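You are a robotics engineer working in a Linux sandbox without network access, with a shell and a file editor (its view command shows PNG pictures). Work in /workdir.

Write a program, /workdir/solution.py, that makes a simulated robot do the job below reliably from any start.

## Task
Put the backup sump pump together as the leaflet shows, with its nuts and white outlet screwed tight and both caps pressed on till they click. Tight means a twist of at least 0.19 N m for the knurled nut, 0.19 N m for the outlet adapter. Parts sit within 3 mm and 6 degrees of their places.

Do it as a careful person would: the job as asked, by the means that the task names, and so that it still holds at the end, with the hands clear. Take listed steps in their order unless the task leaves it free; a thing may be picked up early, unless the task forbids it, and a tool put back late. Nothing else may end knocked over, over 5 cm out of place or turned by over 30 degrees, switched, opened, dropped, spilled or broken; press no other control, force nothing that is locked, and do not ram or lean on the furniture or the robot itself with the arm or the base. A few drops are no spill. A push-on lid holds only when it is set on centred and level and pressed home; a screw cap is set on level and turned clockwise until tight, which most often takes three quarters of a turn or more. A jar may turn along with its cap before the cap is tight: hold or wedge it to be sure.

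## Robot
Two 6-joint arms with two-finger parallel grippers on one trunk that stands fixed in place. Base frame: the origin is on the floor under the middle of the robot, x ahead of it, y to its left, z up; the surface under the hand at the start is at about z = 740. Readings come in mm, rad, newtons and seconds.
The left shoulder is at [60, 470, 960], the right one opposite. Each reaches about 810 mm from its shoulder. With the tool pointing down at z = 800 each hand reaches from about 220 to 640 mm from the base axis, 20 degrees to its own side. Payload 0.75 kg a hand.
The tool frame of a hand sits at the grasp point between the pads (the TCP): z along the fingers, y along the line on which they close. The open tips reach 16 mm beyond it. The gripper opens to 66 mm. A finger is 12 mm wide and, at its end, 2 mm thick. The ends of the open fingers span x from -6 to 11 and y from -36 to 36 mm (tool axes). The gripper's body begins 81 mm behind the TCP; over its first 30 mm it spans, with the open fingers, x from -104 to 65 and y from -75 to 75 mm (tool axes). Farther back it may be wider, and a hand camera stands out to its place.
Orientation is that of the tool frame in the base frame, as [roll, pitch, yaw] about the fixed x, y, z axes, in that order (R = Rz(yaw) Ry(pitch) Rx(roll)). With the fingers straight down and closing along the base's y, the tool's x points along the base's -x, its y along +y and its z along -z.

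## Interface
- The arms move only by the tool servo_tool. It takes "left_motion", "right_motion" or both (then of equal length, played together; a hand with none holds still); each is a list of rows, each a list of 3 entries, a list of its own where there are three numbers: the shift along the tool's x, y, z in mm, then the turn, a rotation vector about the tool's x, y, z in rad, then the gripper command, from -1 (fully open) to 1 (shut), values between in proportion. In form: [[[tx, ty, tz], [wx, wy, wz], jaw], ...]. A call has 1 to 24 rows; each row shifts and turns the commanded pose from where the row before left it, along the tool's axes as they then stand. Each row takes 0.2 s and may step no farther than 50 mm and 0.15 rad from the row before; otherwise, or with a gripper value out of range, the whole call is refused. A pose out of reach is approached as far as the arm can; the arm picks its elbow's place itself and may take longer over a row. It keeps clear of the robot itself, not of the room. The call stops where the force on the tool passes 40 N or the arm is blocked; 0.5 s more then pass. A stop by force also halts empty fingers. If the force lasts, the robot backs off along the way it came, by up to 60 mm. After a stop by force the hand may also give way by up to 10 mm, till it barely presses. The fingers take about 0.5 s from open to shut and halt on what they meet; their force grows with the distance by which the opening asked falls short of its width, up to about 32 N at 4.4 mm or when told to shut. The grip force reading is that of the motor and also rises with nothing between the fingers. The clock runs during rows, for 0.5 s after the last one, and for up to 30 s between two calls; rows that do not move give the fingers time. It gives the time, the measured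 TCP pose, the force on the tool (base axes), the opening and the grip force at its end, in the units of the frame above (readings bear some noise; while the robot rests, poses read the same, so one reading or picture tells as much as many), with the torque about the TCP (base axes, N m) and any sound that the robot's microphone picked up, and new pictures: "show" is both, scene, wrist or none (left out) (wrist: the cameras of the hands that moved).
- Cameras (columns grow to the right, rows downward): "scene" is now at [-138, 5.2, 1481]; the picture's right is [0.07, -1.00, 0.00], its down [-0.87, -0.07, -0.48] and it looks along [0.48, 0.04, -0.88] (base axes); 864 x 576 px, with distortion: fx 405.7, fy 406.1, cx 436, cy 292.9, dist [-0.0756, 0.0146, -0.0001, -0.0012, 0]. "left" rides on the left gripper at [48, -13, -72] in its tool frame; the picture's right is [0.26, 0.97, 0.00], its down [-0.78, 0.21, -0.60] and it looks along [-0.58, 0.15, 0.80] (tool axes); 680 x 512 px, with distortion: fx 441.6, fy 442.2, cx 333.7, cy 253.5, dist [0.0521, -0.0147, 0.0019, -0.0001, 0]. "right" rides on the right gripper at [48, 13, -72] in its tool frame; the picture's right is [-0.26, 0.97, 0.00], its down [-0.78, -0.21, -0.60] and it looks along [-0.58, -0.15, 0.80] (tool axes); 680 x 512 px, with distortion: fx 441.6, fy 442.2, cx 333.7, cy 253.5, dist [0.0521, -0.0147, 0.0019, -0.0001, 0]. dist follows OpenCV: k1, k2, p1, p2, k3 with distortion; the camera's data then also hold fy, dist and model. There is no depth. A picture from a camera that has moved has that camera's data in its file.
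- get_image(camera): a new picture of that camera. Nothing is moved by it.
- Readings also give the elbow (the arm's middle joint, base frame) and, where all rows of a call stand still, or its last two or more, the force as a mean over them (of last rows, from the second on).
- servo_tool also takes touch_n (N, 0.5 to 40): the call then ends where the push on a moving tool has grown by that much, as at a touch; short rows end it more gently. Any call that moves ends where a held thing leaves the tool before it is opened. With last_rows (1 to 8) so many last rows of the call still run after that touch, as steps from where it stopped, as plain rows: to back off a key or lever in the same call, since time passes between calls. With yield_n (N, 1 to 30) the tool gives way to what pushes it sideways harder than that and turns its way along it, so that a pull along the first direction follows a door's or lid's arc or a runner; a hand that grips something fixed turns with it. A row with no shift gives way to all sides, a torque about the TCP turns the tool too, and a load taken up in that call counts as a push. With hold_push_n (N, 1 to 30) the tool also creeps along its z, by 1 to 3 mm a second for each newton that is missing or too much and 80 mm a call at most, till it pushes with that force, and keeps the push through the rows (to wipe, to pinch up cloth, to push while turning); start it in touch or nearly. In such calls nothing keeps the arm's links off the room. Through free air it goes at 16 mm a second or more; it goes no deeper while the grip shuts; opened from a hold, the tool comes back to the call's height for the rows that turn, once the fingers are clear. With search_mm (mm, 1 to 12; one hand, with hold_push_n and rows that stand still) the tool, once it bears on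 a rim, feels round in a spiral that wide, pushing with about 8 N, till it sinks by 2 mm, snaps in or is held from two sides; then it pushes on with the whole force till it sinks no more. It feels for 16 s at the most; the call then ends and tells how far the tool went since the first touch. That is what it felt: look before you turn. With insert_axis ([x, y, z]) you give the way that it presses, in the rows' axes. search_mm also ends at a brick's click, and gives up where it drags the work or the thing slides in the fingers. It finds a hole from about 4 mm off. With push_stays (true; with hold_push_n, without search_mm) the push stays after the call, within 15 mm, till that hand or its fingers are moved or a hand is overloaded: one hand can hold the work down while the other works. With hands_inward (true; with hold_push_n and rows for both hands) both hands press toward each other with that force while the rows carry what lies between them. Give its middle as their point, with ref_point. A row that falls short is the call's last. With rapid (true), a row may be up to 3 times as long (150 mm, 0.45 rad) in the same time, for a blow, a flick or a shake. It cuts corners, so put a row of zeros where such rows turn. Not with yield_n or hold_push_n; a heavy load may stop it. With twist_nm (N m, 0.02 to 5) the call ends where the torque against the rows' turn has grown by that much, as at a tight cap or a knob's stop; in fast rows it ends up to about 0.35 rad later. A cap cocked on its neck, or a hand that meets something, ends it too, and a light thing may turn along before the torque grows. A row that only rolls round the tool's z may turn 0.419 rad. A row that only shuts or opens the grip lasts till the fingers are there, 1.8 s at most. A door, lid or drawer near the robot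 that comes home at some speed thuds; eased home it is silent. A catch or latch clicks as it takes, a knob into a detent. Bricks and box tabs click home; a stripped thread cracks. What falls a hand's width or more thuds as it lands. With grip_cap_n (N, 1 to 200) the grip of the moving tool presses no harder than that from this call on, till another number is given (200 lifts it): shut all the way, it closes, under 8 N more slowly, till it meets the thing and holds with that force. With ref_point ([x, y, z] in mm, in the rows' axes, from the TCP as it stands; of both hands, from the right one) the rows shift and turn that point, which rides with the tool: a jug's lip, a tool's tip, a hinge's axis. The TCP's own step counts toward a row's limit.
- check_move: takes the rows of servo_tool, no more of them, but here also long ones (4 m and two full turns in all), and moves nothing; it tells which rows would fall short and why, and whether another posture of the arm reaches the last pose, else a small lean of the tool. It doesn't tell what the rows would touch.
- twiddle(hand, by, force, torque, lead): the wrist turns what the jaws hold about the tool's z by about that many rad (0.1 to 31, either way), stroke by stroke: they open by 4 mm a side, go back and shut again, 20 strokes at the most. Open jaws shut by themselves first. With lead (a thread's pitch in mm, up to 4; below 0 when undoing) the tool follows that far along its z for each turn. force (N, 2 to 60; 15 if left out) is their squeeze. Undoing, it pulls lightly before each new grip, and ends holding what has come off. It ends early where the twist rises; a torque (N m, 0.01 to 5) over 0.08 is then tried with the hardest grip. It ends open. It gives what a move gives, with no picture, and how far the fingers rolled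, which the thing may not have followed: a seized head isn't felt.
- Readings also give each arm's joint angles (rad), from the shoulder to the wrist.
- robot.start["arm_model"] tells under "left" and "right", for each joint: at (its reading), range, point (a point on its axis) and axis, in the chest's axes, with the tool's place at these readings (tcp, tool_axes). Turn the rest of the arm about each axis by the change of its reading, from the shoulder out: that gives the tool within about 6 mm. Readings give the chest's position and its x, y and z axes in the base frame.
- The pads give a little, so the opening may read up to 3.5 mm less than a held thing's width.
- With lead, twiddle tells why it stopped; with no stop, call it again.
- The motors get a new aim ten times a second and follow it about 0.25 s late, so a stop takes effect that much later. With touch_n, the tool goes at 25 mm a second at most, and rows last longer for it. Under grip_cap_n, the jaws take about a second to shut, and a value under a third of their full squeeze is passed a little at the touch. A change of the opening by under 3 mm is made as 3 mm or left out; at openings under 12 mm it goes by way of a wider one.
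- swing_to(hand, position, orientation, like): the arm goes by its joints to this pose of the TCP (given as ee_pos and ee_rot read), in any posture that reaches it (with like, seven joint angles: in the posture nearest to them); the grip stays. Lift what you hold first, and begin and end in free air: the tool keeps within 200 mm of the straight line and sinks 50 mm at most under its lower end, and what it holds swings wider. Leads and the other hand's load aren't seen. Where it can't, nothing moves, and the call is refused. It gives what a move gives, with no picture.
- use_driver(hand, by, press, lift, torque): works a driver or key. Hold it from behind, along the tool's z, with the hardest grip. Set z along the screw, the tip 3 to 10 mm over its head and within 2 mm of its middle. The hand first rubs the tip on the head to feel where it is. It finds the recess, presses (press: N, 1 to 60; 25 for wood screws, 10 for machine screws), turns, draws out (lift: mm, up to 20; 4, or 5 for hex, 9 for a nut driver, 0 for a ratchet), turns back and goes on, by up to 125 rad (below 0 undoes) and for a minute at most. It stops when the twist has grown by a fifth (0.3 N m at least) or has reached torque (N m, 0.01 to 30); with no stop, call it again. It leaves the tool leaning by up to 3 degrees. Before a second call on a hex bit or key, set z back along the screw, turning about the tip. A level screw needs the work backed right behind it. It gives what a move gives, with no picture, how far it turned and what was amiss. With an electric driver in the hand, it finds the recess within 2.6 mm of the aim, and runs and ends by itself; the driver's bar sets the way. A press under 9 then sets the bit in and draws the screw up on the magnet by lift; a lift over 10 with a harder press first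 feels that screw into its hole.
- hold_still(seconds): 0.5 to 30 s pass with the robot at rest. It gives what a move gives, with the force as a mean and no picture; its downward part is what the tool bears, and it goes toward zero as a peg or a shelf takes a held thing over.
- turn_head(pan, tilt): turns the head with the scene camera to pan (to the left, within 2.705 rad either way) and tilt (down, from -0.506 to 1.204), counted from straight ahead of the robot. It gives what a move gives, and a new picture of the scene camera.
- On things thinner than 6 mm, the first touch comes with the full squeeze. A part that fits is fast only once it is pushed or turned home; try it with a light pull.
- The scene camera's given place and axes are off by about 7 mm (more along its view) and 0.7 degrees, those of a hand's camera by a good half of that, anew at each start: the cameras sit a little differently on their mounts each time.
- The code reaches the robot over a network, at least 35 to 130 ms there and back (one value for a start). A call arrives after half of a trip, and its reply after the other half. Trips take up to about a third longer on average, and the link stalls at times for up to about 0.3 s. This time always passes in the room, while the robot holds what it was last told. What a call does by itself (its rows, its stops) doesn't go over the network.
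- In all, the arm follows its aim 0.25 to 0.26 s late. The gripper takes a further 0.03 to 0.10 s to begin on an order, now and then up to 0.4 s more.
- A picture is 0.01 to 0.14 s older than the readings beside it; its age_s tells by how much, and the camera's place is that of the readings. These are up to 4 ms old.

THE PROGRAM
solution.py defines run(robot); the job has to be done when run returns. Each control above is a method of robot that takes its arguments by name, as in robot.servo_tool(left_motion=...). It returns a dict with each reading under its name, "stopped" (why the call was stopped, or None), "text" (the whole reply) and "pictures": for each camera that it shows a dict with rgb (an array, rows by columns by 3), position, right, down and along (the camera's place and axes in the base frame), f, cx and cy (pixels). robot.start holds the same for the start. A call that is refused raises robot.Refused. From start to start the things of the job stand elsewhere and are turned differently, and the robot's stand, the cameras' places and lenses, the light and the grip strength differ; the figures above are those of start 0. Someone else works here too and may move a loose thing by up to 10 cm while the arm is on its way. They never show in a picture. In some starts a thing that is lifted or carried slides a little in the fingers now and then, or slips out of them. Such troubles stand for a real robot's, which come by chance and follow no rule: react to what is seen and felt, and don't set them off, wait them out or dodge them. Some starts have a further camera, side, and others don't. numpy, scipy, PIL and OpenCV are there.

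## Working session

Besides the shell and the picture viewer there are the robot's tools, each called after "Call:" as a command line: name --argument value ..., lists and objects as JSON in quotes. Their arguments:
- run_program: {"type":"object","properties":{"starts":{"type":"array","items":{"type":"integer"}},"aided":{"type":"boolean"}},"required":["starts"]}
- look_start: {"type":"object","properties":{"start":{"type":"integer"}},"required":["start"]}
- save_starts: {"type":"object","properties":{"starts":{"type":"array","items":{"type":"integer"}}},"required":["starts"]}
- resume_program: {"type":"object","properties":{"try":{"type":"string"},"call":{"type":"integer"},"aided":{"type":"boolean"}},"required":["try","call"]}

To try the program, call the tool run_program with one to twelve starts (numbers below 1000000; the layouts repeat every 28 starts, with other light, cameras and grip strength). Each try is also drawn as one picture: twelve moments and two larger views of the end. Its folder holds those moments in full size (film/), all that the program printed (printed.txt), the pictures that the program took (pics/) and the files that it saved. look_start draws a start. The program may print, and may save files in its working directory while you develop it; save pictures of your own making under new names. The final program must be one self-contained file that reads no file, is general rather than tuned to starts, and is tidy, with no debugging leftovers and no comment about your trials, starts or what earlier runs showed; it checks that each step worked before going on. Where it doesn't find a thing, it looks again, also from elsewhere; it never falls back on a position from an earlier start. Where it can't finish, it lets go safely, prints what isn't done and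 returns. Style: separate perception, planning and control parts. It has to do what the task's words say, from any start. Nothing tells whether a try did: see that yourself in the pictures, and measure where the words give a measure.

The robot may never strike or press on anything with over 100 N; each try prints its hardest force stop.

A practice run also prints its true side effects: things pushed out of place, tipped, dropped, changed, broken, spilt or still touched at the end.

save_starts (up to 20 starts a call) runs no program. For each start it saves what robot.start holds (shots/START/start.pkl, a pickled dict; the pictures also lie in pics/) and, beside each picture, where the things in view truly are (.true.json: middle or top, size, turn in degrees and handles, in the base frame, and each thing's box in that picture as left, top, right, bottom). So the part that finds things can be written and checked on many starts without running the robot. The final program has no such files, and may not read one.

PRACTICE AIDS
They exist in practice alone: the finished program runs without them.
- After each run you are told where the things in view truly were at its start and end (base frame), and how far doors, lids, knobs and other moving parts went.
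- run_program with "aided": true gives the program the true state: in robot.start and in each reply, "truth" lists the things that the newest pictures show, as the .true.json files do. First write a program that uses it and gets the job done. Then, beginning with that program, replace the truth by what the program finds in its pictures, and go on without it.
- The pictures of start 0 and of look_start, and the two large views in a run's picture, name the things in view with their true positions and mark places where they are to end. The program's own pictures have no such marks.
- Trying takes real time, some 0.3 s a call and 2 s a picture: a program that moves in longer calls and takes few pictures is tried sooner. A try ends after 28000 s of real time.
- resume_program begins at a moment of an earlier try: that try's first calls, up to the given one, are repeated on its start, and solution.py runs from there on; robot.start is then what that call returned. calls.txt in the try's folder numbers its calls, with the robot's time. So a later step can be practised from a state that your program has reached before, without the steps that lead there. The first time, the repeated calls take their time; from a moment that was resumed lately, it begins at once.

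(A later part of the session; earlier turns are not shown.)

```bash
cd /workdir/dev; cat src/45_bench.py; cat devlib.py; cat build.py; cat lg; cat t18.py
```

```text
# ======================================================================================
# Perception: finding things and the free bench top
# ======================================================================================

# The material by which a part is found, and two circles (radius, height) between which it shows.
BADGES = {
    'housing': ('dark', (68, 8), (68, 44)), 'impeller': ('yellow', (33, 3), (20, 7)), 'ring': ('red', (49, 2), (49, 5)),
    'motor': ('green', (50, 5), (24, 55)), 'nut': ('steel', (10, 17), (6, 17)), 'poppet': ('blue', (9, 10), (3, 34)),
    'adapter': ('white', (22, 6), (19, 44)), 'riser': ('grey', (13, 8), (13, 72)), 'rod': ('brass', (1, 25), (1, 128)),
    'bumper': ('dark', (8, 3), (8, 13)), 'float': ('orange', (19, 8), (19, 44)), 'cap': ('dark', (20, 4), (19, 18)),
    'stop': ('red', (7, 3), (7, 17)),
}


def circle(radius, height, count=8):
    return radius * heading(np.arange(count) * 2 * np.pi / count) + (0, 0, height)


def unexplained(world, hand, picture):
    """Map of the pixels that show neither the fingers nor a known thing."""
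    taken = np.zeros(picture.free.shape, np.uint8)
    for shape, pose in world.scene(hand):
        picture.mark(taken, carry(pose, shape.hull), 2)
    return picture.free & (taken == 0)


def likely_places(world, hand, picture, thing, level):
    """Places at this level where the picture has the colour of an upright part, with bench top round it."""
    material, low, high = BADGES[thing.name]
    outer, hollow = thing.shape.solids[0, 3], thing.name == 'ring'
    body, around = np.vstack([circle(*ring) for ring in np.linspace(low, high, 3)]), circle(1.15 * outer + 7, 0, 12)
    colour = picture.likeness(MATERIALS.index(material)) * unexplained(world, hand, picture)
    pixels = picture.grid(3 if outer < 15 else 5).reshape(-1, 2)
    pixels = pixels[picture.at(cv2.blur(colour, (161, 161) if hollow else (13, 13)), pixels) > (0.02 if hollow else 0.2)]
    places = world.on_plane(hand, picture.rays(pixels), level + body[:, 2].mean()) - (0, 0, body[:, 2].mean())
    places = places[norm(places - world.arms[hand].camera()[:3, 3]) < 750]

    def mean(layer, points):
        return picture.at(layer, picture.project(carry(inverse(world.arms[hand].camera()), places[:, None] + points))).mean(1)

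    score = mean(colour, body) * (1 - mean(colour, around)) * np.minimum(1, mean(picture.likeness(0), around) / 0.35)
    best = []
    while len(best) < 3 and len(score) and score.max() > 0.4:
        best.append(places[score.argmax()])
        score = score * (norm(places - best[-1]) > outer + 15)
    return best


def likely_yaws(picture, shape, pose):
    """Turns about its axis that bring a shape's side bodies onto their colours, best first."""
    sides = [face for face in shape.faces if norm(face[:2]) > 30 and face[2] == face[4] and face[5] > face[3]]
    points = np.vstack([circle(0.7 * r, (z0 + z1) / 2) + (x, y, 0) for x, y, r, z0, _, z1, _ in sides])
    weights = np.repeat([face[2] for face in sides], 8)
    yaws = np.radians(np.arange(0, 360, 2.0))
    score = picture.at(picture.likeness(shape.materials[0]), picture.project(carry(pose @ turn(Z, yaws), points))) @ weights
    score = ndimage.gaussian_filter1d(score, 1.5, mode='wrap')
    peaks = np.flatnonzero(score == ndimage.maximum_filter1d(score, 41, mode='wrap'))
    return yaws[peaks[np.argsort(-score[peaks])][:2]]


def turn_motor_by_pins(world, hand, picture, motor):
    """Of the three turns that fit the motor's lugs, adopt the one that has its pins where the picture shows them."""
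    poses = inverse(world.arms[hand].camera()) @ motor.pose @ turn(Z, np.radians([0, 120, 240]))
    pixels = picture.project(carry(poses, np.vstack([circle(1.5, 72) + (x, y, 0) for x, y in PINS])))
    brass = 1 - picture.at(picture.likeness(MATERIALS.index('dark')), pixels).mean(1)
    if picture.at(picture.free, pixels).all() and brass.max() > max(0.6, brass[0] + 0.2):
        world.spin(motor, turn(Z, np.radians(120 * brass.argmax())))


def adopt(world, hand, picture, thing, poses, covariance, reach):
    """Try a thing at each of these poses and keep the one that the picture bears out best, if any."""
    trials = []
    for pose in poses:
        for _ in range(3):
            world.put(thing, pose, covariance)
            fit, cover = world.measure(hand, picture, thing, reach) or (None, None)
            if not fit or cover.score < 0.5 or cover.on_bench < 0.3 or fit.quality < 0.35:
                break
            note('      ?', thing.name, pose[:3, 3], 'q%.2f c%.2f s%.0f n%d sh%.2f b%.2f' % (fit.quality, cover.score, fit.surprise, fit.count, cover.share, cover.on_bench))
            if fit.quality > 0.7 and fit.surprise < 25 and cover.share > (0.55 if fit.count > 150 else 0.8):
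                trials.append((fit.quality + cover.score, pose, fit))
                break
            found = world.arms[hand].camera() @ fit.pose
            pose = shift((*found[:2, 3], pose[2, 3])) @ turn(Z, bearing(found[:3, 0]))
    if not trials:
        world.lose(thing)
        return False
    _, pose, fit = max(trials, key=lambda trial: trial[0])
    world.put(thing, pose, covariance)
    world.absorb(hand, thing, fit)
    return True


def find_standing(world, hand, picture, thing):
    """Look for a part that stands on the bench; the ring may lie on its rest or half off it."""
    level, up, tilt = {'ring': (TABLE + 9, 5.0, 0.15), 'rod': (TABLE + 4, 1.0, 0.015)}.get(thing.name, (TABLE, 0.3, 0.003))
    camera = world.arms[hand].camera()
    for place in likely_places(world, hand, picture, thing, level):
        poses, reach = [shift(place)], 4 + 0.1 * thing.shape.radius * picture.lens[0, 0] / norm(place - camera[:3, 3])
        if not thing.shape.round:
            poses = shift(place) @ turn(Z, likely_yaws(picture, thing.shape, inverse(camera) @ shift(place)))
        if adopt(world, hand, picture, thing, poses, spread_of(80, up, tilt, 0.01 if thing.shape.round else 0.3), reach):
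            return True
    return False


def find_rack(world, hand, picture):
    """Look round the rod for the rack that it stands in. The shaft, which is hard to see, stands at the other end."""
    rack, shaft, foot = world['rack'], world['shaft'], np.r_[world['rod'].place[:2], TABLE]
    poses = shift(foot) @ turn(Z, np.radians(np.arange(0, 360, 2.0))) @ shift((-IN_RACK['rod'][0], 0, 0))
    top = np.array([(x, y, 22) for x in range(-40, 81, 10) for y in (-15, 15)], float)
    brightness = [picture.at(picture.tone[..., 0], picture.project(carry(inverse(world.arms[hand].camera()) @ poses, points)))
                  for points in (top, top * (1, 1.7, 1))]
    score = np.clip(brightness[0] - brightness[1], 0, 0.3).mean(1) + 0.2 * np.exp(-((brightness[0] - picture.bench[0] - 0.3) / 0.15) ** 2).mean(1)
    if adopt(world, hand, picture, rack, poses[[score.argmax()]], spread_of(10, 0.3, 0.003, 0.1), 6) and not shaft.known:
        world.put(shaft, rack.pose @ shift(IN_RACK['shaft']), spread_of(0.6, 0.6, 0.015, 0.01), rack)


def find_missing(world, hand, picture, least=0.0):
    """Look for the things of at least this radius that have no known place, large ones first. Returns those found."""
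    missing, failed = [thing for thing in world.things if thing.local is None and thing.shape.radius > least], {'rack', 'shaft'}
    for thing in sorted(missing, key=lambda thing: -thing.shape.radius):
        if thing.name not in failed and not find_standing(world, hand, picture, thing):
            failed.add(thing.name)
    if world['rod'].known and not world['rack'].known:
        find_rack(world, hand, picture)
    return [thing for thing in missing if thing.known]


def well_shown(picture, placed):
    """Whether a small part at each of these points of the camera's frame would show whole and large enough."""
    if 'inner' not in picture.maps:
        picture.maps['inner'] = cv2.erode(picture.free.astype(np.uint8), np.ones((41, 41))) > 0
    return (placed[..., 2] > 100) & (norm(placed) < 520) & picture.at(picture.maps['inner'], picture.project(placed))


class Bench:
    """A map of the bench top from above. Whatever lies behind or beside the top that was seen is taken as a wall."""
    CELL, LOW, HIGH = 6.0, np.array([150.0, -780.0]), np.array([930.0, 840.0])

    def __init__(self):
        cells = np.stack(np.meshgrid(*map(np.arange, self.LOW, self.HIGH, [self.CELL] * 2), indexing='ij'), -1)
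        self.points = np.concatenate([cells, np.full(cells.shape[:2] + (1,), TABLE)], -1)
        self.views, self.votes, self.searched, self.margin, self.bare = np.zeros((5, *cells.shape[:2]))
        self.rest = None
        self.room = np.full(cells.shape[:2], 1e3)

    def add(self, world, hand, picture):
        placed = carry(inverse(world.arms[hand].camera()), self.points)
        pixels = picture.project(placed)
        shown = (placed[..., 2] > 50) & (norm(placed) < 800) & picture.at(unexplained(world, hand, picture), pixels)
        tone = picture.at(picture.tone, pixels) - picture.bench
        self.views += shown
        self.votes += shown & (norm(tone[..., 1:]) < 0.06) & (np.abs(tone[..., 0] + 0.15) < 0.65)
        self.searched += well_shown(picture, placed)

    def update(self, world):
        top = ndimage.binary_opening(self.votes > 0.4 * self.views)
        if self.rest is None and world['ring'].known:
            self.rest = world['ring'].place
        self.bare = ndimage.distance_transform_edt(ndimage.binary_closing(top)) * self.CELL
        if self.rest is not None:
            self.bare = np.minimum(self.bare, norm(self.points - self.rest) - 85)
        for thing in world.known():
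            top |= norm(self.points - thing.place) < thing.shape.radius + 35
        top = ndimage.binary_closing(top, iterations=4)
        regions = ndimage.label(top)[0]
        top = ndimage.binary_fill_holes(regions == np.bincount(regions[top], minlength=1).argmax())
        open_ahead = np.maximum.accumulate(top[::-1])[::-1] & (np.maximum.accumulate(top, 0) <= top)
        walls = ndimage.binary_opening(~top & ~open_ahead, iterations=2)
        self.top, self.tall = top, walls  # dev
        self.margin = ndimage.distance_transform_edt(top) * self.CELL
        self.room = (ndimage.distance_transform_edt(~walls) - ndimage.distance_transform_edt(walls)) * self.CELL

    def at(self, layer, points):
        index = np.clip(np.rint((points[..., :2] - self.LOW) / self.CELL), 0, np.array(layer.shape) - 1).astype(int)
        return layer[index[..., 0], index[..., 1]]

    def interest(self, near=None):
        """How much each cell is worth a look: on or just past the known top, seldom seen, and near a lost thing's place."""
        beyond = ndimage.distance_transform_edt((self.margin == 0)) * self.CELL
        worth = np.where(self.margin > 0, 1, (self.views == 0) * (beyond < 120)) * 0.3 ** self.searched
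        return worth if near is None else worth * (0.02 + np.exp(-(norm(self.points - near) / 130) ** 4))
"""Development helpers, put in front of a dev script."""
import sys,pickle,time,os,json; sys.path.insert(0,'/workdir/dev')
from dog import guard
from lay import things as true_things
np.set_printoptions(precision=1,suppress=True,linewidth=200,legacy='1.25')
SHORT={'pump housing':'housing','impeller shaft':'shaft','impeller':'impeller','seal ring':'ring','pump motor':'motor','check poppet':'poppet','riser pipe':'riser','float rod':'rod','float bumper':'bumper','float':'float','knurled nut':'nut','terminal cap':'cap','outlet adapter':'adapter','float stop':'stop'}
DEV={'n':0,'log':None,'w':None,'t0':time.time()}
def note(*a):
    if DEV['log'] is None: DEV['log']=open('log.txt','w')
    w=DEV['w'];c=w.rig.reply.get('clock',0) if w else 0
    print('%6.1f'%c,*(['[real %d]'%(time.time()-DEV['t0'])] if str(a[0]).startswith(('==','CHECK')) else []),*[round(x,2) if isinstance(x,float) else x for x in a],file=DEV['log'],flush=True)
def true_pose(t):
    n=SHORT[t['name']];off={'housing':(6,0),'motor':(0,10.2)}.get(n,(0,0));M=shift(t['centre'])@turn(Z,np.radians(t['yaw']))@shift((-off[0],-off[1],-SHAPES[n].height/2))
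    if t['tilt']==0: M[2,3]=t['foot_top_z'][0]
    return M
def snap(w,hand,pic,seen):
    DEV['n']+=1;os.makedirs('ov',exist_ok=True)
    im=np.ascontiguousarray((255*(pic.rgb[...,::-1]/255.)**.75).astype(np.uint8));sc=w.world.scene(hand);kn=w.world.known()
    for k,(sh,M) in enumerate(sc):
        if M[2,3]<-50: continue
        try: uv=visible_edges(pic,sh,M,[])[1]
        except Exception: continue
        for p in uv[::2]: cv2.circle(im,tuple(np.rint(p*4).astype(int)),3,(0,255,0) if kn[k] in seen else (0,0,255),-1,cv2.LINE_AA,2)
    cv2.putText(im,'%d %s %.0f'%(DEV['n'],hand,w.rig.reply['clock']),(5,22),0,.7,(0,255,255),2)
    cv2.imwrite('ov/%03d.jpg'%DEV['n'],im)
    note('    pic',DEV['n'],hand,'seen',*[t.name for t in seen],'| miss',*[f'{t.name}{t.misses}' for t in kn if t.misses])
def tell(w,*names):
    T=w.rig.reply.get('truth') or []
    H=[t for t in T if t['name']=='pump housing'];B=inverse(true_pose(H[0])) if H else np.eye(4)
    for t in T:
        if SHORT.get(t['name']) in names and (not H or norm((B@true_pose(t))[:2,3])<140): note('   TRUE',t['name'],'in housing' if H else 'base',(B@true_pose(t))[:3,3],'foot',t['foot_top_z'],'tilt',t['tilt'],'yaw',t['yaw'])
def layout_of(robot):
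    c=[t['centre'] for t in robot.start['truth']]
    return max(range(28),key=lambda s:sum(t['centre'] in c for t in true_things(s)))
def dump_world(W):
    idx=lambda c: None if c is None else c.hand if isinstance(c,ArmModel) else W.things.index(c)
    return dict(cov=W.covariance.copy(),arms={h:{k:v for k,v in a.__dict__.items() if k!='window'} for h,a in W.arms.items()},
                things=[dict({k:v for k,v in t.__dict__.items() if k not in('shape','carrier')},carrier=idx(t.carrier)) for t in W.things])
def load_world(W,d):
    W.covariance=d['cov'].copy()
    for h,a in W.arms.items(): a.__dict__.update(d['arms'][h]);a.errors=a.errors.copy()
    for t,e in zip(W.things,d['things']):
        t.__dict__.update(e);c=e['carrier'];t.carrier=None if c is None else W.arms[c] if isinstance(c,str) else W.things[c]
def mark(w,hand,pic):
    os.makedirs('ov',exist_ok=True)
    pickle.dump((hand,dict(pic.data),dump_world(w.world),w.rig.reply.get('truth')),open('ov/%03d.pkl'%(DEV['n']+1),'wb'))
def key_of(r): return '%.1f_%.0f_%.0f'%(r['clock'],r['left_ee_pos'][1]*10,r['right_ee_pos'][1]*10)
def checkpoint(w,label,**extra):
    """Takes a hold_still call as a point to resume from."""
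    w.rig.read(w.rig.robot.hold_still(seconds=0.5));os.makedirs('/workdir/dev/ck',exist_ok=True)
    plain={k:v for k,v in w.__dict__.items() if isinstance(v,(int,float,str,np.ndarray,tuple,set))}
    pickle.dump(dict(world=dump_world(w.world),bench=w.bench.__dict__,drives={h:d.__dict__ for h,d in w.rig.drives.items()},plain=plain,extra=extra,
                     windows={h:dict(a.window.data) for h,a in w.arms.items()},calls=w.rig.robot.count()+DEV.get('calls',0)),open('/workdir/dev/ck/%s.pkl'%key_of(w.rig.reply),'wb'))
    note('CHECKPOINT',label,'call',w.rig.robot.count()+DEV.get('calls',0),key_of(w.rig.reply))
def restore(w,key):
    key=min((f[:-4] for f in os.listdir('/workdir/dev/ck')),key=lambda k:norm((np.array(k.split('_'),float)-np.array(key.split('_'),float))*(100,1,1)))
    d=pickle.load(open('/workdir/dev/ck/%s.pkl'%key,'rb'));load_world(w.world,d['world']);w.bench.__dict__.update(d['bench']);w.__dict__.update(d['plain']);DEV['calls']=d['calls']
    for h in SIDE:
        w.rig.drives[h].__dict__.update(d['drives'][h]);a=w.arms[h];a.window=Picture(d['windows'][h]);a.window.hide_fingers(a.mount,OPEN)
    return d['extra']
def begin(robot,cls=None):
    w=DEV['w']=(cls or Worker)(robot)
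    if robot.start['clock']>0: return w,restore(w,key_of(robot.start))
    w.survey();checkpoint(w,'survey');return w,{}
def compare(w,s):
    T=[t for t in true_things(s) if t['name'] in SHORT]
    for th in w.world.known():
        if th.name!='rack': M=min((true_pose(t) for t in T if SHORT[t['name']]==th.name),key=lambda M:norm(M[:3,3]-th.place));note('  est-true',th.name,th.place-M[:3,3],'' if th.shape.round else np.degrees(wrap(bearing(th.pose[:3,0])-bearing(M[:3,0]))))

def say(w,r,hand):
    note('  reply',r['stopped'],'|',' / '.join(l for l in r['text'].split('\n') if not l.startswith(('left_','right_','chest','clock','head'))),'F',r[hand+'_ft_force'],'M',r[hand+'_moment'],'w',r[hand+'_gripper_width'],'q',np.degrees(w.arms[hand].joints))
"""python build.py [devscript|-]: joins src/*.py. With a dev script, that and devlib are appended to ../solution.py; '-' writes the final file."""
import sys,glob,re
txt=''.join(open(f).read() for f in sorted(glob.glob('/workdir/dev/src/*.py')))
open('/workdir/dev/core.py','w').write(txt+'\n\ndef note(*a): pass\ndef snap(*a): pass\ndef mark(*a): pass\ndef tell(*a): pass\n')
if len(sys.argv)>1:
    if sys.argv[1]=='-': txt=''.join(l for l in txt.splitlines(True) if not re.match(r'\s*(note|snap|tell|mark)\(',l) and not l.rstrip().endswith('# dev'))
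    else: txt+='\n\n'+open('/workdir/dev/devlib.py').read()+'\n\n'+open(sys.argv[1]).read()
    open('/workdir/solution.py','w').write(txt)
#!/bin/bash
# lg [run] : log without the per-fit lines
d=$(ls -d /workdir/runs/${1:-}* | tail -1); grep -v -E '^ *[0-9.]* {7,}' $d/log.txt | cut -c1-${W:-230}
"""Offline walk through the plans of all layouts."""
from vis import *
import core,maps
def world_of(s):
    w=World(['housing','rack']+[t.name for t in SEATS]);T=[t for t in true_things(s) if t['name'] in SHORT];used=set()
    for t in T:
        th=next(x for x in w.things if x.name==SHORT[t['name']] and not x.known);w.put(th,true_pose(t),np.eye(6))
    sh=w['shaft'].place;w.put(w['rack'],shift((sh[0],sh[1]-60,740))@turn(Z,np.pi/2),np.eye(6))
    for k,th in enumerate(w.things):
        if not th.known: w.put(th,shift((sh[0]+60,330+40*(k%3),740)),np.eye(6));print('   (made up',th.name,')')
    for h,a in w.arms.items(): a.joints=a.readings_for(shift((250,370*SIDE[h],1040))@pointing(-.5*SIDE[h],0))[0]
    b=Bench();x,y=b.points[...,0],b.points[...,1];b.views+=1;b.votes+=(x>sh[0]-340)&(x<sh[0]+195)&(y>-520)&(y<680);b.update(w)
    return w,b
if __name__=='__main__':
  ims=[]
  for s in [int(a) for a in sys.argv[2:]] or range(28):
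    w,b=world_of(s);H=w['housing'];t0=time.time();log='';P0=H.place.copy();moved=[]
    for k in range(20):
        tugs,blockers=plan_drag(w,b)
        if not tugs: break
        if blockers:
            leg=plan_clearing(w,b,blockers[0],tugs);log+=' [%s %s %.1f]'%(blockers[0].name,leg.hand,leg.cost)
            if np.isinf(leg.cost): break
            moved.append((blockers[0].place.copy(),leg.site[:3,3]));w.put(blockers[0],leg.site,np.eye(6));continue
        hand,u,pose=tugs[0];hold=plan_tug(Space(w,b),hand,u);log+=' '+hand[0]+('%d'%np.degrees(bearing(u))) +('!' if hold is None else '')
        w.put(H,pose,np.eye(6))
    print(s,P0[:2].round(),'->',H.place[:2].round(),log,'%.1fs'%(time.time()-t0))
    def ex(im):
        for x,y,i,o,lo,hi in H.shape.solids: cv2.circle(im,maps.px(spot(H.pose,(x,y,0))),max(2,int(o*maps.S)),(200,0,200),1,cv2.LINE_AA)
        for a,c in moved: cv2.arrowedLine(im,maps.px(a),maps.px(c),(200,0,200),1,cv2.LINE_AA)
    ims.append(maps.draw(s,ex))
    if sys.argv[1]=='all':
        out='    ';t0=time.time()
        for seat,th in zip(SEATS,w.things[2:]):
            site=w[seat.base].pose@shift(seat.place);out+=' '+seat.name[:3]+':'
            for k in range(3):
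                leg=plan_route(Space(w,b),th,site@lift(seat.release),seat.entry+25-seat.release)
                if np.isinf(leg.cost): out+='INF!!';break
                out+='%s%d%s'%(leg.hand[0],np.degrees(np.pi-tilt_of(leg.hold)),{'goal':'=','bench':'>','hand':'H'}[leg.to])
                if leg.to!='bench': out+='%.0f'%leg.cost;break
                w.put(th,leg.site,np.eye(6))
            w.put(th,site,np.eye(6),w[seat.base])
            if seat.pitch:
                c,h,holds=plan_stroke(Space(w,b,[th]),th.name,site@lift(2));out+='(%s)'%('NONE!!' if h is None else '%s%d/%d'%(h[0],5*len(holds)-5,np.degrees(np.pi-tilt_of(holds[0]))))
        print(out,'%.0fs'%(time.time()-t0))
  while len(ims)%3: ims.append(ims[0]*0)
  cv2.imwrite('/workdir/view/a.png',np.vstack([np.hstack(ims[i:i+3]) for i in range(0,len(ims),3)]))
```

```bash
cd /workdir/dev; cat x5.py; echo ------; cat x6.py; echo -----; cat x8.py; ls /workdir; nproc; free -g
```

```text
def screw(w,thing,seat):
    rig=w.rig;grip=GRIPS[thing.name]
    cost,hand,holds=plan_stroke(w.space(thing),thing.name,w.site(seat)@lift(2));arm=w.arms[hand]
    note('stroke plan',cost,hand,len(holds),np.degrees(tilt_of(holds[0])))
    holds=holds[np.rint(np.linspace(0,len(holds)-1,int((len(holds)-1)*5/8)+2)).astype(int)]
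    def site(): return w.site(seat)@lift(np.clip((inverse(w.site(seat))@thing.pose)[2,3],0,seat.entry))
    w.make_way(hand);rig.drives[hand].jaw=jaw_for(grip.width+8)
    w.travel(hand,lift(25)@site()@holds[0],show=True);w.look(hand)
    rig.glide(hand,site()@holds[0],step=6,still=1,show=True);w.look(hand);high=0
    for k in range(40):
        path=arm.readings_for(site()@holds)[0]
        rig.set_jaw(hand,0)
        done=rig.follow(hand,path[1:],free=False,still=1,**({'twist_nm':0.25} if high<2 else {}));r=rig.reply if done else rig.last
        note('stroke',k,'M',r[hand+'_moment'],'F',r[hand+'_ft_force'],'w',r[hand+'_gripper_width'],'off',spot(inverse(site())@arm.tool(),(1.5,0,16-grip.depth)),r.get('sound'),(r['stopped'] or '')[:150])
        high+=(not done) or abs(r[hand+'_moment'][2])>.2
        rig.set_jaw(hand,grip.width+8)
        back=path[:np.argmin(np.abs(path[:,5]-arm.joints[5]))+1][::-1]
        rig.follow(hand,back,show=k%3==0 or high>0)
        if k%3==0 or high:
            w.world.loosen(thing,spread_of(.05,1,.002,0));w.look(hand)
            for t in rig.reply['truth']:
                if SHORT.get(t['name'])==thing.name and t['centre'][2]>790 and norm(np.array(t['centre'][:2])-thing.place[:2])<20 or t['name']=='pump motor' and high: note('   TRUE',t['name'],t['foot_top_z'],t['yaw'],t['tilt'],'est',thing.place[2])
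        if high>=5: break
    rig.glide(hand,lift(35)@arm.tool())
def press(w,thing,seat):
    rig=w.rig;sp=w.space(thing);top=Grip(0,thing.shape.height,0).holds()
    costs=np.array([sp.cost(h,thing.pose@top,0,30) for h in SIDE]);i=np.unravel_index(costs.argmin(),costs.shape);hand=list(SIDE)[i[0]];hold=top[i[1:]];arm=w.arms[hand];d=rig.drives[hand]
    note('press plan',hand,i,costs.min())
    w.make_way(hand);d.jaw=jaw_for(20);w.travel(hand,lift(25)@thing.pose@hold,show=True);w.look(hand);d.jaw=1.
    rig.glide(hand,lift(5)@thing.pose@hold,still=2);w.settle(hand,lift(3)@thing.pose@hold,(3,0,16),1)
    rig.glide(hand,thing.pose@hold,step=3,free=False);a0=d.aim.copy();last=0
    for f in (5,10,15,20,25,30,35,40):
        done=rig.play({hand:[a0+d.bias_for(arm.joints,np.array([0,0,-x])) for x in np.linspace(last,f,3)[1:]]},still=1);last=f;r=rig.reply if done else rig.last
        note('press',f,'F',r[hand+'_ft_force'],'tip',spot(inverse(w.site(seat))@arm.tool(),(3,0,16)),np.degrees(tilt_of(arm.tool())),r.get('sound'),(r['stopped'] or '')[:150])
        if not done or r.get('sound'): break
    if done: rig.play({hand:[a0]})
    rig.glide(hand,lift(30)@arm.tool());rig.set_jaw(hand,40,show=True);w.world.loosen(thing,spread_of(.1,4,.01,0));w.look(hand);tell(w,thing.name);note('  rests',thing.local[:3,3])
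def run(robot):
    robot=guard(robot,total=3000)
    w,extra=begin(robot)
    for k,(seat,thing) in list(enumerate(zip(SEATS,w.world.things[2:])))[extra.get('k',0):]:
        note('=====',seat.name)
        if k in(5,6): continue
        try:
            w.insert(w.fetch(thing,seat),thing,seat)
            if seat.finish=='screw': screw(w,thing,seat)
            if seat.finish=='press': press(w,thing,seat)
            checkpoint(w,seat.name,k=k+1)
        except Setback as e: note('SETBACK',e);break
------
TIP=np.array((PAD_MIDDLE,0,FINGERTIP))
def wall_holds():
    leans=np.radians([-30,-20,-10,0,10,20,30])
    return np.array([turn(Z,np.arange(48)*np.pi/24)@shift((0,y,26))@turn(X,np.sign(-y)*0.07)@pointing(0,l)@shift(-TIP) for l in leans for y in(58.5,-58.5)]).reshape(-1,4,4)
def jac(joints):
    frames=link_frames(joints);tip=spot(frames[6],TIP)
    return np.array([np.r_[np.cross(f[:3,a],tip-f[:3,3]),f[:3,a]] for f,a in zip(frames,JOINT_AXES)]).T
def stroke(w,goal,force,first,LIFT=17):
    H=w.housing;rig=w.rig;sp=w.space();holds=wall_holds();u=unit((goal[:3,3]-H.place)*(1,1,0));dist=min(40,norm(goal[:3,3]-H.place))
    lead=1-unit((spot(H.pose@holds,TIP)-H.place)*(1,1,0))@u
    costs=np.array([sp.cost(h,H.pose@holds,53,40)+20*lead+4*np.maximum(0,1.1-w.arms[h].readings_for(H.pose@holds)[1]) for h in SIDE])
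    if first is not None: costs+=1.5*norm((holds-first[1])[:,:3,:3].reshape(-1,9))+np.array([[9*(h!=first[0])] for h in SIDE])
    i=np.unravel_index(costs.argmin(),costs.shape)
    hand=list(SIDE)[i[0]];hold=holds[i[1]];arm=w.arms[hand];d=rig.drives[hand];note('drag plan',hand,i,costs.min(),hold[:3,3],np.degrees(tilt_of(hold)))
    w.make_way(hand);d.jaw=jaw_for(53)
    if first is None: w.travel(hand,lift(80)@H.pose@hold,show=True);w.look(hand);rig.glide(hand,lift(32)@H.pose@hold,still=1,show=True);w.look(hand)
    rig.glide(hand,H.pose@hold,step=7,still=1)
    rig.set_jaw(hand,0);q0=arm.joints.copy();a0=d.aim.copy();p0=spot(arm.tool(),TIP);w0=arm.width
    J=jac(q0);use=[0,3,4,5];r=heading(q0[0]);A=np.array([J[0],J[1],J[5],r@J[3:]])[:,use];dq=np.zeros(6);dq[use]=np.linalg.solve(A,np.r_[u[:2]*dist,0,0])
    F=force*u+(0,0,LIFT);share=1;base=q0-(d.lag(q0,1)+d.lag(q0,-1))/2
    aims=[base+k*dq+f*share*d.bias_for(q0+k*dq,F) for k,f in zip((0,0,.2,.4,.6,.8,1),(.4,.8,1,1,1,1,1))]
    done=rig.play({hand:aims},still=1,show=True);r_=rig.reply if done else rig.last
    m=spot(arm.tool(),TIP)-p0;w.world.loosen(H,spread_of(25,.1,.001,.1))
    felt=force+(dist*u-m)@r/(u@r)*.8
    note('stroke F',force,'felt',felt,'read',r_[hand+'_ft_force'],'M',r_[hand+'_moment'],'want',u*dist,'moved',m,'dq plan',np.degrees(dq),'got',np.degrees(arm.joints-q0),'q',np.degrees(q0),'tau',d.STIFFNESS*(aims[-1]-base+q0-arm.joints),'w',w0,arm.width,(r_['stopped'] or '')[:60])
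    q=arm.joints;rig.play({hand:np.linspace(d.aim,q-(d.lag(q,1)+d.lag(q,-1))/2,4)[1:]});m=spot(arm.tool(),TIP)-p0
    rig.set_jaw(hand,53,show=True);w.world.put(H,shift(m*(1,1,0))@H.pose,spread_of(5,.3,.003,.08))
    w.look(hand)
    T=[t for t in rig.reply['truth'] if t['name']=='pump housing']
    note('  relaxed',m,'housing',H.place,np.degrees(bearing(H.pose[:3,0])),'true',*[(true_pose(t)[:3,3],t['yaw'],t['tilt']) for t in T])
    return (hand,hold),force
def run(robot):
    robot=guard(robot,total=1500)
    w,extra=begin(robot);goal=shift((-135,0,0))@w.housing.pose;first=None;force=9
    for k in range(7):
        if norm(goal[:3,3]-w.housing.place)<12: break
        first,force=stroke(w,goal,force,first,(9,5,9,5,2,12,9)[k])
    w.rig.glide(first[0],lift(60)@w.arms[first[0]].tool())
-----
def run(robot):
    robot=guard(robot,total=1500)
    w,extra=begin(robot);hand='left';rig=w.rig;arm=w.arms[hand];d=rig.drives[hand];tip=(PAD_MIDDLE,0,FINGERTIP);up=np.array([0,0,1.])
    for mode in ('contact','free'):
        t0=arm.tool();q0=arm.joints.copy();u=heading(bearing(SHOULDER[hand]-t0[:3,3]));base=q0-(d.lag(q0,1)+d.lag(q0,-1))/2;note('--',mode,np.degrees(q0))
        for a,f in [(0,0),(0,1)]+[(k,1) for k in np.arange(1.5,12.1,1.5)]:
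            dq=np.radians([0,0,0,0,a,0]);aim=base+dq+f*d.bias_for(q0+dq,(7*u+9*up)*(mode=='contact'))
            done=rig.play({hand:np.linspace(d.aim,aim,3)[1:]},show=True);r=rig.reply if done else rig.last
            T=[t for t in r.get('truth',[]) if t['name']=='pump housing'];R=-np.array(r[hand+'_ft_force']);m=spot(arm.tool(),tip)-spot(t0,tip);J=np.degrees(np.array(r[hand+'_joint angles']))
            note('a',a,'read r,t,z',np.array([R@u,R@np.cross(up,u),R[2]]),'M',r[hand+'_moment'],'moved',np.array([m@u,m@np.cross(up,u),m[2]]),'aim',np.degrees(aim-base),'dq',np.degrees(arm.joints-q0),'J',J,'w',r[hand+'_gripper_width'],*[(t['centre'],t['yaw'],t['tilt']) for t in T],(r['stopped'] or '')[:30])
            if not done: break
        if mode=='contact':
            q=arm.joints;rig.play({hand:np.linspace(d.aim,q-(d.lag(q,1)+d.lag(q,-1))/2,4)[1:]});w.rig.set_jaw(hand,53);rig.glide(hand,lift(60)@arm.tool());rig.glide(hand,lift(70)@t0)
dev
pics
runs
shots
solution.py
start0
view
2
               total        used        free      shared  buff/cache   available
Mem:               3           0           3           0           0           3
Swap:              0           0           0
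```

```bash
cd /workdir/dev; sed -n 278,300p src/30_vision.py; cat dog.py; cat ov.py; (time OMP_NUM_THREADS=1 timeout 550 python t18.py all) 2>&1 | tail -70
```

```text
    surprise: float


def fit_edges(picture, shape, pose, prior, others, start=np.zeros(6), reach=6):
    """Fit a shape to a picture's edges, given the covariance of its pose; None if too little of it shows."""
    twist, stiffness = start.copy(), np.linalg.inv(prior)
    for reach in [r for r in (20, 13, 8, 5) if r <= reach] + [4, 3, 2]:
        fitted = pose @ from_twist(twist)
        points, pixels, normals, behind, ahead = visible_edges(picture, shape, fitted, others)
        if len(points) < 8:
            return None
        offsets, strengths = picture.find_edges(pixels, normals, behind, ahead, reach)
        motion = pixel_motion(picture, fitted, points, normals)
        blur = np.hypot(0.35, 0.2 * picture.lens[0, 0] / carry(fitted, points)[:, 2])
        faint = np.isin(behind, (0, MIRROR)) & np.isin(ahead, (0, MIRROR))
        step = np.zeros(6)
        for width in (reach, reach / 2, reach / 3, reach / 4):
            misfit = offsets - motion @ step
            weights = np.where(faint, 0.4, 1) * strengths / (1 + (misfit / np.maximum(width, 1.5 * blur)) ** 2) ** 2
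            weights = weights / blur ** 2 / max(1.0, weights.sum() / 14)
            information = motion.T @ (motion * weights[:, None])
            step = np.linalg.solve(information + stiffness, motion.T @ (weights * offsets) - stiffness @ twist)
        twist = twist + step
"""Development watchdog: ends a try that computes too long between two calls, or lasts too long in all."""
import threading, time, os, sys, traceback, signal
def guard(robot, idle=120, total=2400):
    state={'t':time.time(),'t0':time.time(),'busy':False,'n':0}
    main=threading.current_thread().ident
    class Proxy:
        def count(s): return state['n']
        def __getattr__(s,n):
            a=getattr(robot,n)
            if n in('start','Refused'): return a
            def f(*x,**k):
                state['busy']=True; state['n']+=1
                try: return a(*x,**k)
                finally: state['t']=time.time(); state['busy']=False
            return f
    def watch():
        while True:
            threading.Event().wait(2)
            now=time.time()
            if (not state['busy'] and now-state['t']>idle) or now-state['t0']>total:
                print('WATCHDOG',now-state['t'],now-state['t0'])
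                print(''.join(traceback.format_stack(sys._current_frames()[main]))); sys.stdout.flush()
                os._exit(3)
    threading.Thread(target=watch,daemon=True).start()
    return Proxy()
"""python ov.py run n1 n2 ... [-w width] : montage of overlay pictures to view/a.png"""
import sys,glob,cv2
from mont import montage
a=sys.argv[1:];w=None;cols=None
if '-w' in a: i=a.index('-w');w=int(a[i+1]);del a[i:i+2]
d=sorted(glob.glob(f'/workdir/runs/{a[0]}*'))[-1];ns=[]
for x in a[1:]:
    if '-' in x: p,q=x.split('-');ns+=range(int(p),int(q)+1)
    else: ns.append(int(x))
ims=[cv2.imread(f'{d}/ov/{n:03d}.jpg') for n in ns];ims=[i for i in ims if i is not None]
cols=1 if len(ims)==1 else 2 if len(ims)<=4 else 3 if len(ims)<=9 else 4
cv2.imwrite('/workdir/view/a.png',montage(ims,cols,w or (680 if cols<3 else 520 if cols==3 else 400)))
0 [445. -24.] -> [420. -35.]  r-156 0.1s
     sha:r10=0 imp:l18=1 rin:l0=19 mot:l18=2 nut:r0=0(r100/0) nut:r40=3(r120/0) nut:l10=1(l100/0) pop:r18=4 ada:r27=2(l140/0) ris:r29=2 rod:r0=0 bum:r27=3 flo:r0=0 cap:l18=2 sto:r0=0 1s
1 [476.  40.] -> [418. 100.]  l134 l134 l134 0.2s
     sha:r27=3 imp:l0=0 rin:l0=19 mot:l0=1 nut:l0=0(l120/0) nut:r0>l0=0(l100/0) nut:r10=1(l120/0) pop:r0=2 ada:r0=1(r140/0) ris:r10=1 rod:r44H11 bum:l27=3 flo:l0=0 cap:l40=5 sto:l29=3 3s
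2 [524. 112.] -> [427. 160.]  [bumper left 0.8] l168 l167 l139 l139 0.6s
     sha:r48=5 imp:l0=0 rin:l0=19 mot:l0=1 nut:l27=2(l120/0) nut:l0=0(l100/0) nut:l18=1(l120/0) pop:l18=3 ada:r18=2(l140/0) ris:r18=3 rod:r44H11 bum:l44=3 flo:r0>l0=0 cap:l0=0 sto:r0>l0=0 3s
3 [414.  86.] -> [414.  86.]  0.0s
     sha:r27=2 imp:l0=0 rin:l0=19 mot:l0=1 nut:l0=1(l120/0) nut:r0>l0=0(l100/0) nut:l0=0(l120/0) pop:r10=2 ada:r0=0(r140/0) ris:r0=0 rod:r44H11 bum:r0>l27=3 flo:r18>l0=0 cap:l0=0 sto:l14=1 4s
4 [546. 139.] -> [494. 202.]  l119 l120 l148 0.2s
     sha:r44H42 imp:l0=0 rin:l0=19 mot:l0=1 nut:l40=3(l120/0) nut:l27=2(l100/0) nut:l34=3(l120/0) pop:r40=5 ada:l10=1(l140/0) ris:r44=3 rod:r44H11 bum:r0>l27=3 flo:r0>l0=0 cap:l0=0 sto:l27=2 5s
5 [516. 117.] -> [450. 168.]  [nut left 0.5] l142 l142 l142 0.5s
     sha:r44H42 imp:l0=0 rin:l0=19 mot:l0=1 nut:l34=3(l120/0) nut:l0=0(l100/0) nut:l0=0(l120/0) pop:r29=4 ada:r34=2(l140/0) ris:l18=1 rod:r44H11 bum:r0>l27=3 flo:r0>l0=0 cap:l27=3 sto:l34=3 4s
6 [513.  69.] -> [450. 125.]  [nut left 0.5] l138 l138 l138 0.5s
     sha:r44=4 imp:l0=0 rin:l0=19 mot:l0=1 nut:l18=2(l100/0) nut:l10=1(l120/0) nut:l0=0(l120/0) pop:INF!! ada:r0>l0=0(l140/0) ris:r0>l0=0 rod:r29=3 bum:l27=3 flo:r27=2 cap:l0=0 sto:l18=1 2s
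7 [526.  72.] -> [441. 145.]  l139 l139 l139 l139 0.3s
     sha:r40=5 imp:l0=0 rin:l0=19 mot:l14=2 nut:l0=0(l120/0) nut:l10=0(l100/0) nut:r27=2(l120/0) pop:r18=3 ada:r18=2(l140/0) ris:r18=1 rod:r44H11 bum:r27>l44=3 flo:r0>l0=0 cap:l0=0 sto:l34=3 3s
8 [505. 120.] -> [439. 172.]  [nut left 0.4] l141 l141 l141 0.5s
     sha:INF!! imp:l0=0 rin:l0=19 mot:l0=1 nut:l0=0(l120/0) nut:l34=3(l100/0) nut:r34=3(l120/0) pop:l10=2 ada:r27=2(l140/0) ris:r27=2 rod:r44H11 bum:INF!! flo:r0>l0=0 cap:l0=0 sto:l10=1 4s
9 [520. 141.] -> [470. 162.]  l144 l170 0.1s
     sha:r44H42 imp:l0=0 rin:l0=19 mot:l0=2 nut:l0=0(l100/0) nut:l0=0(l120/0) nut:l18=2(l120/0) pop:r0>l0=2 ada:l0=0(l140/0) ris:r0>l0=0 rod:r29=2 bum:r27=3 flo:r29=2 cap:l0=1 sto:l18=1 2s
10 [578.  56.] -> [404. 137.]  [bumper left 0.8] [nut left 0.0] [nut left 0.6] [nut left 0.4] l141 l141 l141 l167 l166 l164 l163 1.7s
     sha:r34=3 imp:l0=0 rin:l0=19 mot:l0=1 nut:l0=0(l120/0) nut:l14=1(l100/0) nut:l10=0(l120/0) pop:r10=2 ada:r10=1(l140/0) ris:l18=1 rod:r44H12 bum:l27=3 flo:r0>l10=1 cap:INF!! sto:r10>l0=0 4s
11 [510. 148.] -> [487. 164.]  l144 0.1s
     sha:r54H44 imp:l0=0 rin:l0=19 mot:l0=2 nut:l10=1(l120/0) nut:l0=0(l100/0) nut:l0=0(l120/0) pop:r27=4 ada:r40=3(l140/0) ris:l27=2 rod:r44H11 bum:r27>l27=3 flo:r0>l0=0 cap:l0=1 sto:r0>l0=0 5s
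12 [572.   9.] -> [481. 138.]  [nut left 0.0] [stop left 0.4] l112 l139 l165 l111 l113 l114 1.5s
     sha:r48=6 imp:l0=0 rin:l0=19 mot:l0=1 nut:r40=3(l100/0) nut:r40=5(l80/10) nut:l0=0(l120/0) pop:r0>l0=2 ada:r0>l0=0(l140/0) ris:r0>l0=0 rod:r29=2 bum:r27=2 flo:l27=1 cap:l27=3 sto:l18=2 2s
13 [522.  20.] -> [425.  31.]  [adapter right 0.2] r-133 l159 l158 l156 1.0s
     sha:r18=1 imp:l14=1 rin:l0=19 mot:l10=2 nut:l27=2(l120/0) nut:l0=0(l100/0) nut:r18=1(r100/0) pop:r18=3 ada:r10=1(r140/0) ris:r10=1 rod:r44=3 bum:r44=5 flo:r34=3 cap:l10=1 sto:r34=3 1s
14 [523.  28.] -> [430.  85.]  l136 l162 l135 l161 0.4s
     sha:r27=2 imp:l0=0 rin:l0=19 mot:l0=1 nut:l10=0(l120/0) nut:r44=4(l100/0) nut:r10=1(l120/0) pop:r40=5 ada:r0=1(r140/0) ris:r34=3 rod:r44H11 bum:l44=3 flo:r10>l0=0 cap:l0=0 sto:r0>l0=0 4s
15 [524.  93.] -> [453. 135.]  [nut left 0.0] l140 l140 l166 0.5s
     sha:r40=5 imp:l0=0 rin:l0=18 mot:l0=1 nut:l0=0(l120/0) nut:l0=0(l100/0) nut:l0=0(l120/0) pop:r18=3 ada:r18=2(l140/10) ris:r18=1 rod:r44H11 bum:l27=3 flo:r18>l0=0 cap:l0=1 sto:r0>l0=0 3s
16 [583. -45.] -> [423. -69.]  [nut right 0.0] [nut right 0.0] [stop right 1.3] r-166 r-165 r-164 r-163 r-162 l151 1.4s
     sha:r18=1 imp:l27=2 rin:l10=24 mot:l27=3 nut:r10=1(r120/0) nut:l10=1(r120/0) nut:r0=0(r100/0) pop:r0=2 ada:r14=1(r140/0) ris:r0=0 rod:r29=2 bum:r27=3 flo:r27=2 cap:INF!! sto:l10=1 1s
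17 [509.  49.] -> [442.  96.]  l136 l136 l162 0.2s
     sha:r34=3 imp:l0=0 rin:l0=19 mot:l0=1 nut:l10=0(l120/0) nut:r0>l0=0(l100/0) nut:l0=0(l120/0) pop:r10=2 ada:r10=1(r140/0) ris:r10=1 rod:r44H11 bum:r40>l27=3 flo:r10>l18=1 cap:l0=1 sto:r0>l0=0 4s
18 [503.  95.] -> [457. 163.]  [bumper left 0.9] l113 l114 l142 0.5s
     sha:r44H42 imp:l18=1 rin:l0=19 mot:l0=1 nut:l18=1(l120/0) nut:l0=1(l100/0) nut:r34=2(l120/0) pop:l10=2 ada:r27=2(l140/0) ris:r29=2 rod:r44H11 bum:l44=3 flo:r40>l0=0 cap:l0=0 sto:l0=0 5s
19 [502.  87.] -> [432. 131.]  l139 l139 l165 0.2s
     sha:r40=4 imp:l0=0 rin:l0=19 mot:l10=2 nut:l0=1(l120/0) nut:l34=3(l100/0) nut:l0=0(l120/0) pop:r10=3 ada:r40=3(l140/0) ris:r18=1 rod:r44H11 bum:r0>l27=3 flo:r0>l0=0 cap:l0=0 sto:l0=0 4s
20 [595.  62.] -> [478. 156.]  l168 l167 l166 l113 l114 l115 0.4s
     sha:r44H42 imp:l0=0 rin:l0=19 mot:l0=1 nut:l10=1(l120/0) nut:l27=2(l100/0) nut:l0=0(l120/0) pop:INF!! ada:r27=2(l140/10) ris:r29=2 rod:r44H11 bum:r0>l27=3 flo:r10>l0=0 cap:l34=4 sto:l0=0 4s
21 [603. 105.] -> [465. 130.]  [nut left 0.0] l172 l170 l169 l168 l167 0.6s
     sha:r44=4 imp:l0=0 rin:l0=19 mot:l0=1 nut:l10=0(l120/0) nut:r18>l0=0(l100/0) nut:l0=0(l120/0) pop:r18=3 ada:r27=2(l100/10) ris:r29=2 rod:r44H11 bum:l40=4 flo:r0>l0=0 cap:l10=1 sto:r0>l0=0 4s
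22 [629. 106.] -> [480. 174.]  [nut left 0.2] [nut left 0.0] [nut left 0.0] l147 l147 l147 l173 l172 l144 1.2s
     sha:INF!! imp:l0=0 rin:l0=18 mot:l18=2 nut:l0=0(l120/0) nut:l0=0(l100/0) nut:l0=0(l120/0) pop:INF!! ada:r27=2(l140/0) ris:r44=3 rod:r44H12 bum:r18>l27=3 flo:r10>l27=2 cap:l34=4 sto:l18=2 3s
23 [518. 146.] -> [473. 178.]  [bumper left 1.1] l144 l144 0.4s
     sha:r44H42 imp:l0=0 rin:l0=19 mot:l0=1 nut:l0=0(l120/0) nut:l0=0(l100/0) nut:r40=3(l120/0) pop:l10=2 ada:r29=3(l140/0) ris:l18=1 rod:r44H11 bum:l44=4 flo:r10>l0=0 cap:l0=0 sto:r27>l0=0 4s
24 [449.  92.] -> [409. 131.]  l135 l135 0.2s
     sha:r34=4 imp:l27=2 rin:l0=19 mot:l0=1 nut:INF!!(l100/0) nut:l10=1(l120/0) nut:r44=3(l120/0) pop:l40=5 ada:r0>l0=0(l140/0) ris:r0>l10=0 rod:r29=2 bum:r27=3 flo:r27=2 cap:l0=1 sto:r27=2 2s
25 [484.  49.] -> [454.  95.]  l109 l136 0.2s
     sha:r34=3 imp:l0=0 rin:l0=19 mot:l0=1 nut:l10=1(l75/0) nut:r44=5(l100/0) nut:l0=1(l120/0) pop:r10=3 ada:r10=1(r140/10) ris:r14=1 rod:r44H11 bum:r34>l27=3 flo:r40>l0=0 cap:l0=0 sto:r0>l0=0 4s
26 [583.  38.] -> [394. -70.]  [riser right 0.0] [nut left 0.0] [nut right 0.4] l166 l165 l164 r-129 r-129 r-129 r-129 r-129 r-129 2.2s
     sha:r18=2 imp:l18=2 rin:l0=20 mot:l34=3 nut:l44=4(r120/0) nut:r10=0(r120/0) nut:r0=0(r100/0) pop:r54=7 ada:r0=0(r140/0) ris:r0=0 rod:r18=2 bum:r27=3 flo:r18=2 cap:l18=3 sto:r18=2 1s
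27 [485. 159.] -> [463. 176.]  l143 0.1s
     sha:l48=6 imp:l0=0 rin:l0=19 mot:l0=1 nut:l10=1(l120/0) nut:l0=0(l100/0) nut:l10=1(l120/0) pop:l10=2 ada:l0=1(l140/0) ris:r29=3 rod:r44H12 bum:r10>l27=3 flo:r0>l0=0 cap:l18=2 sto:r0>l0=0 4s

real	1m45.882s
user	1m43.984s
sys	0m0.275s
```

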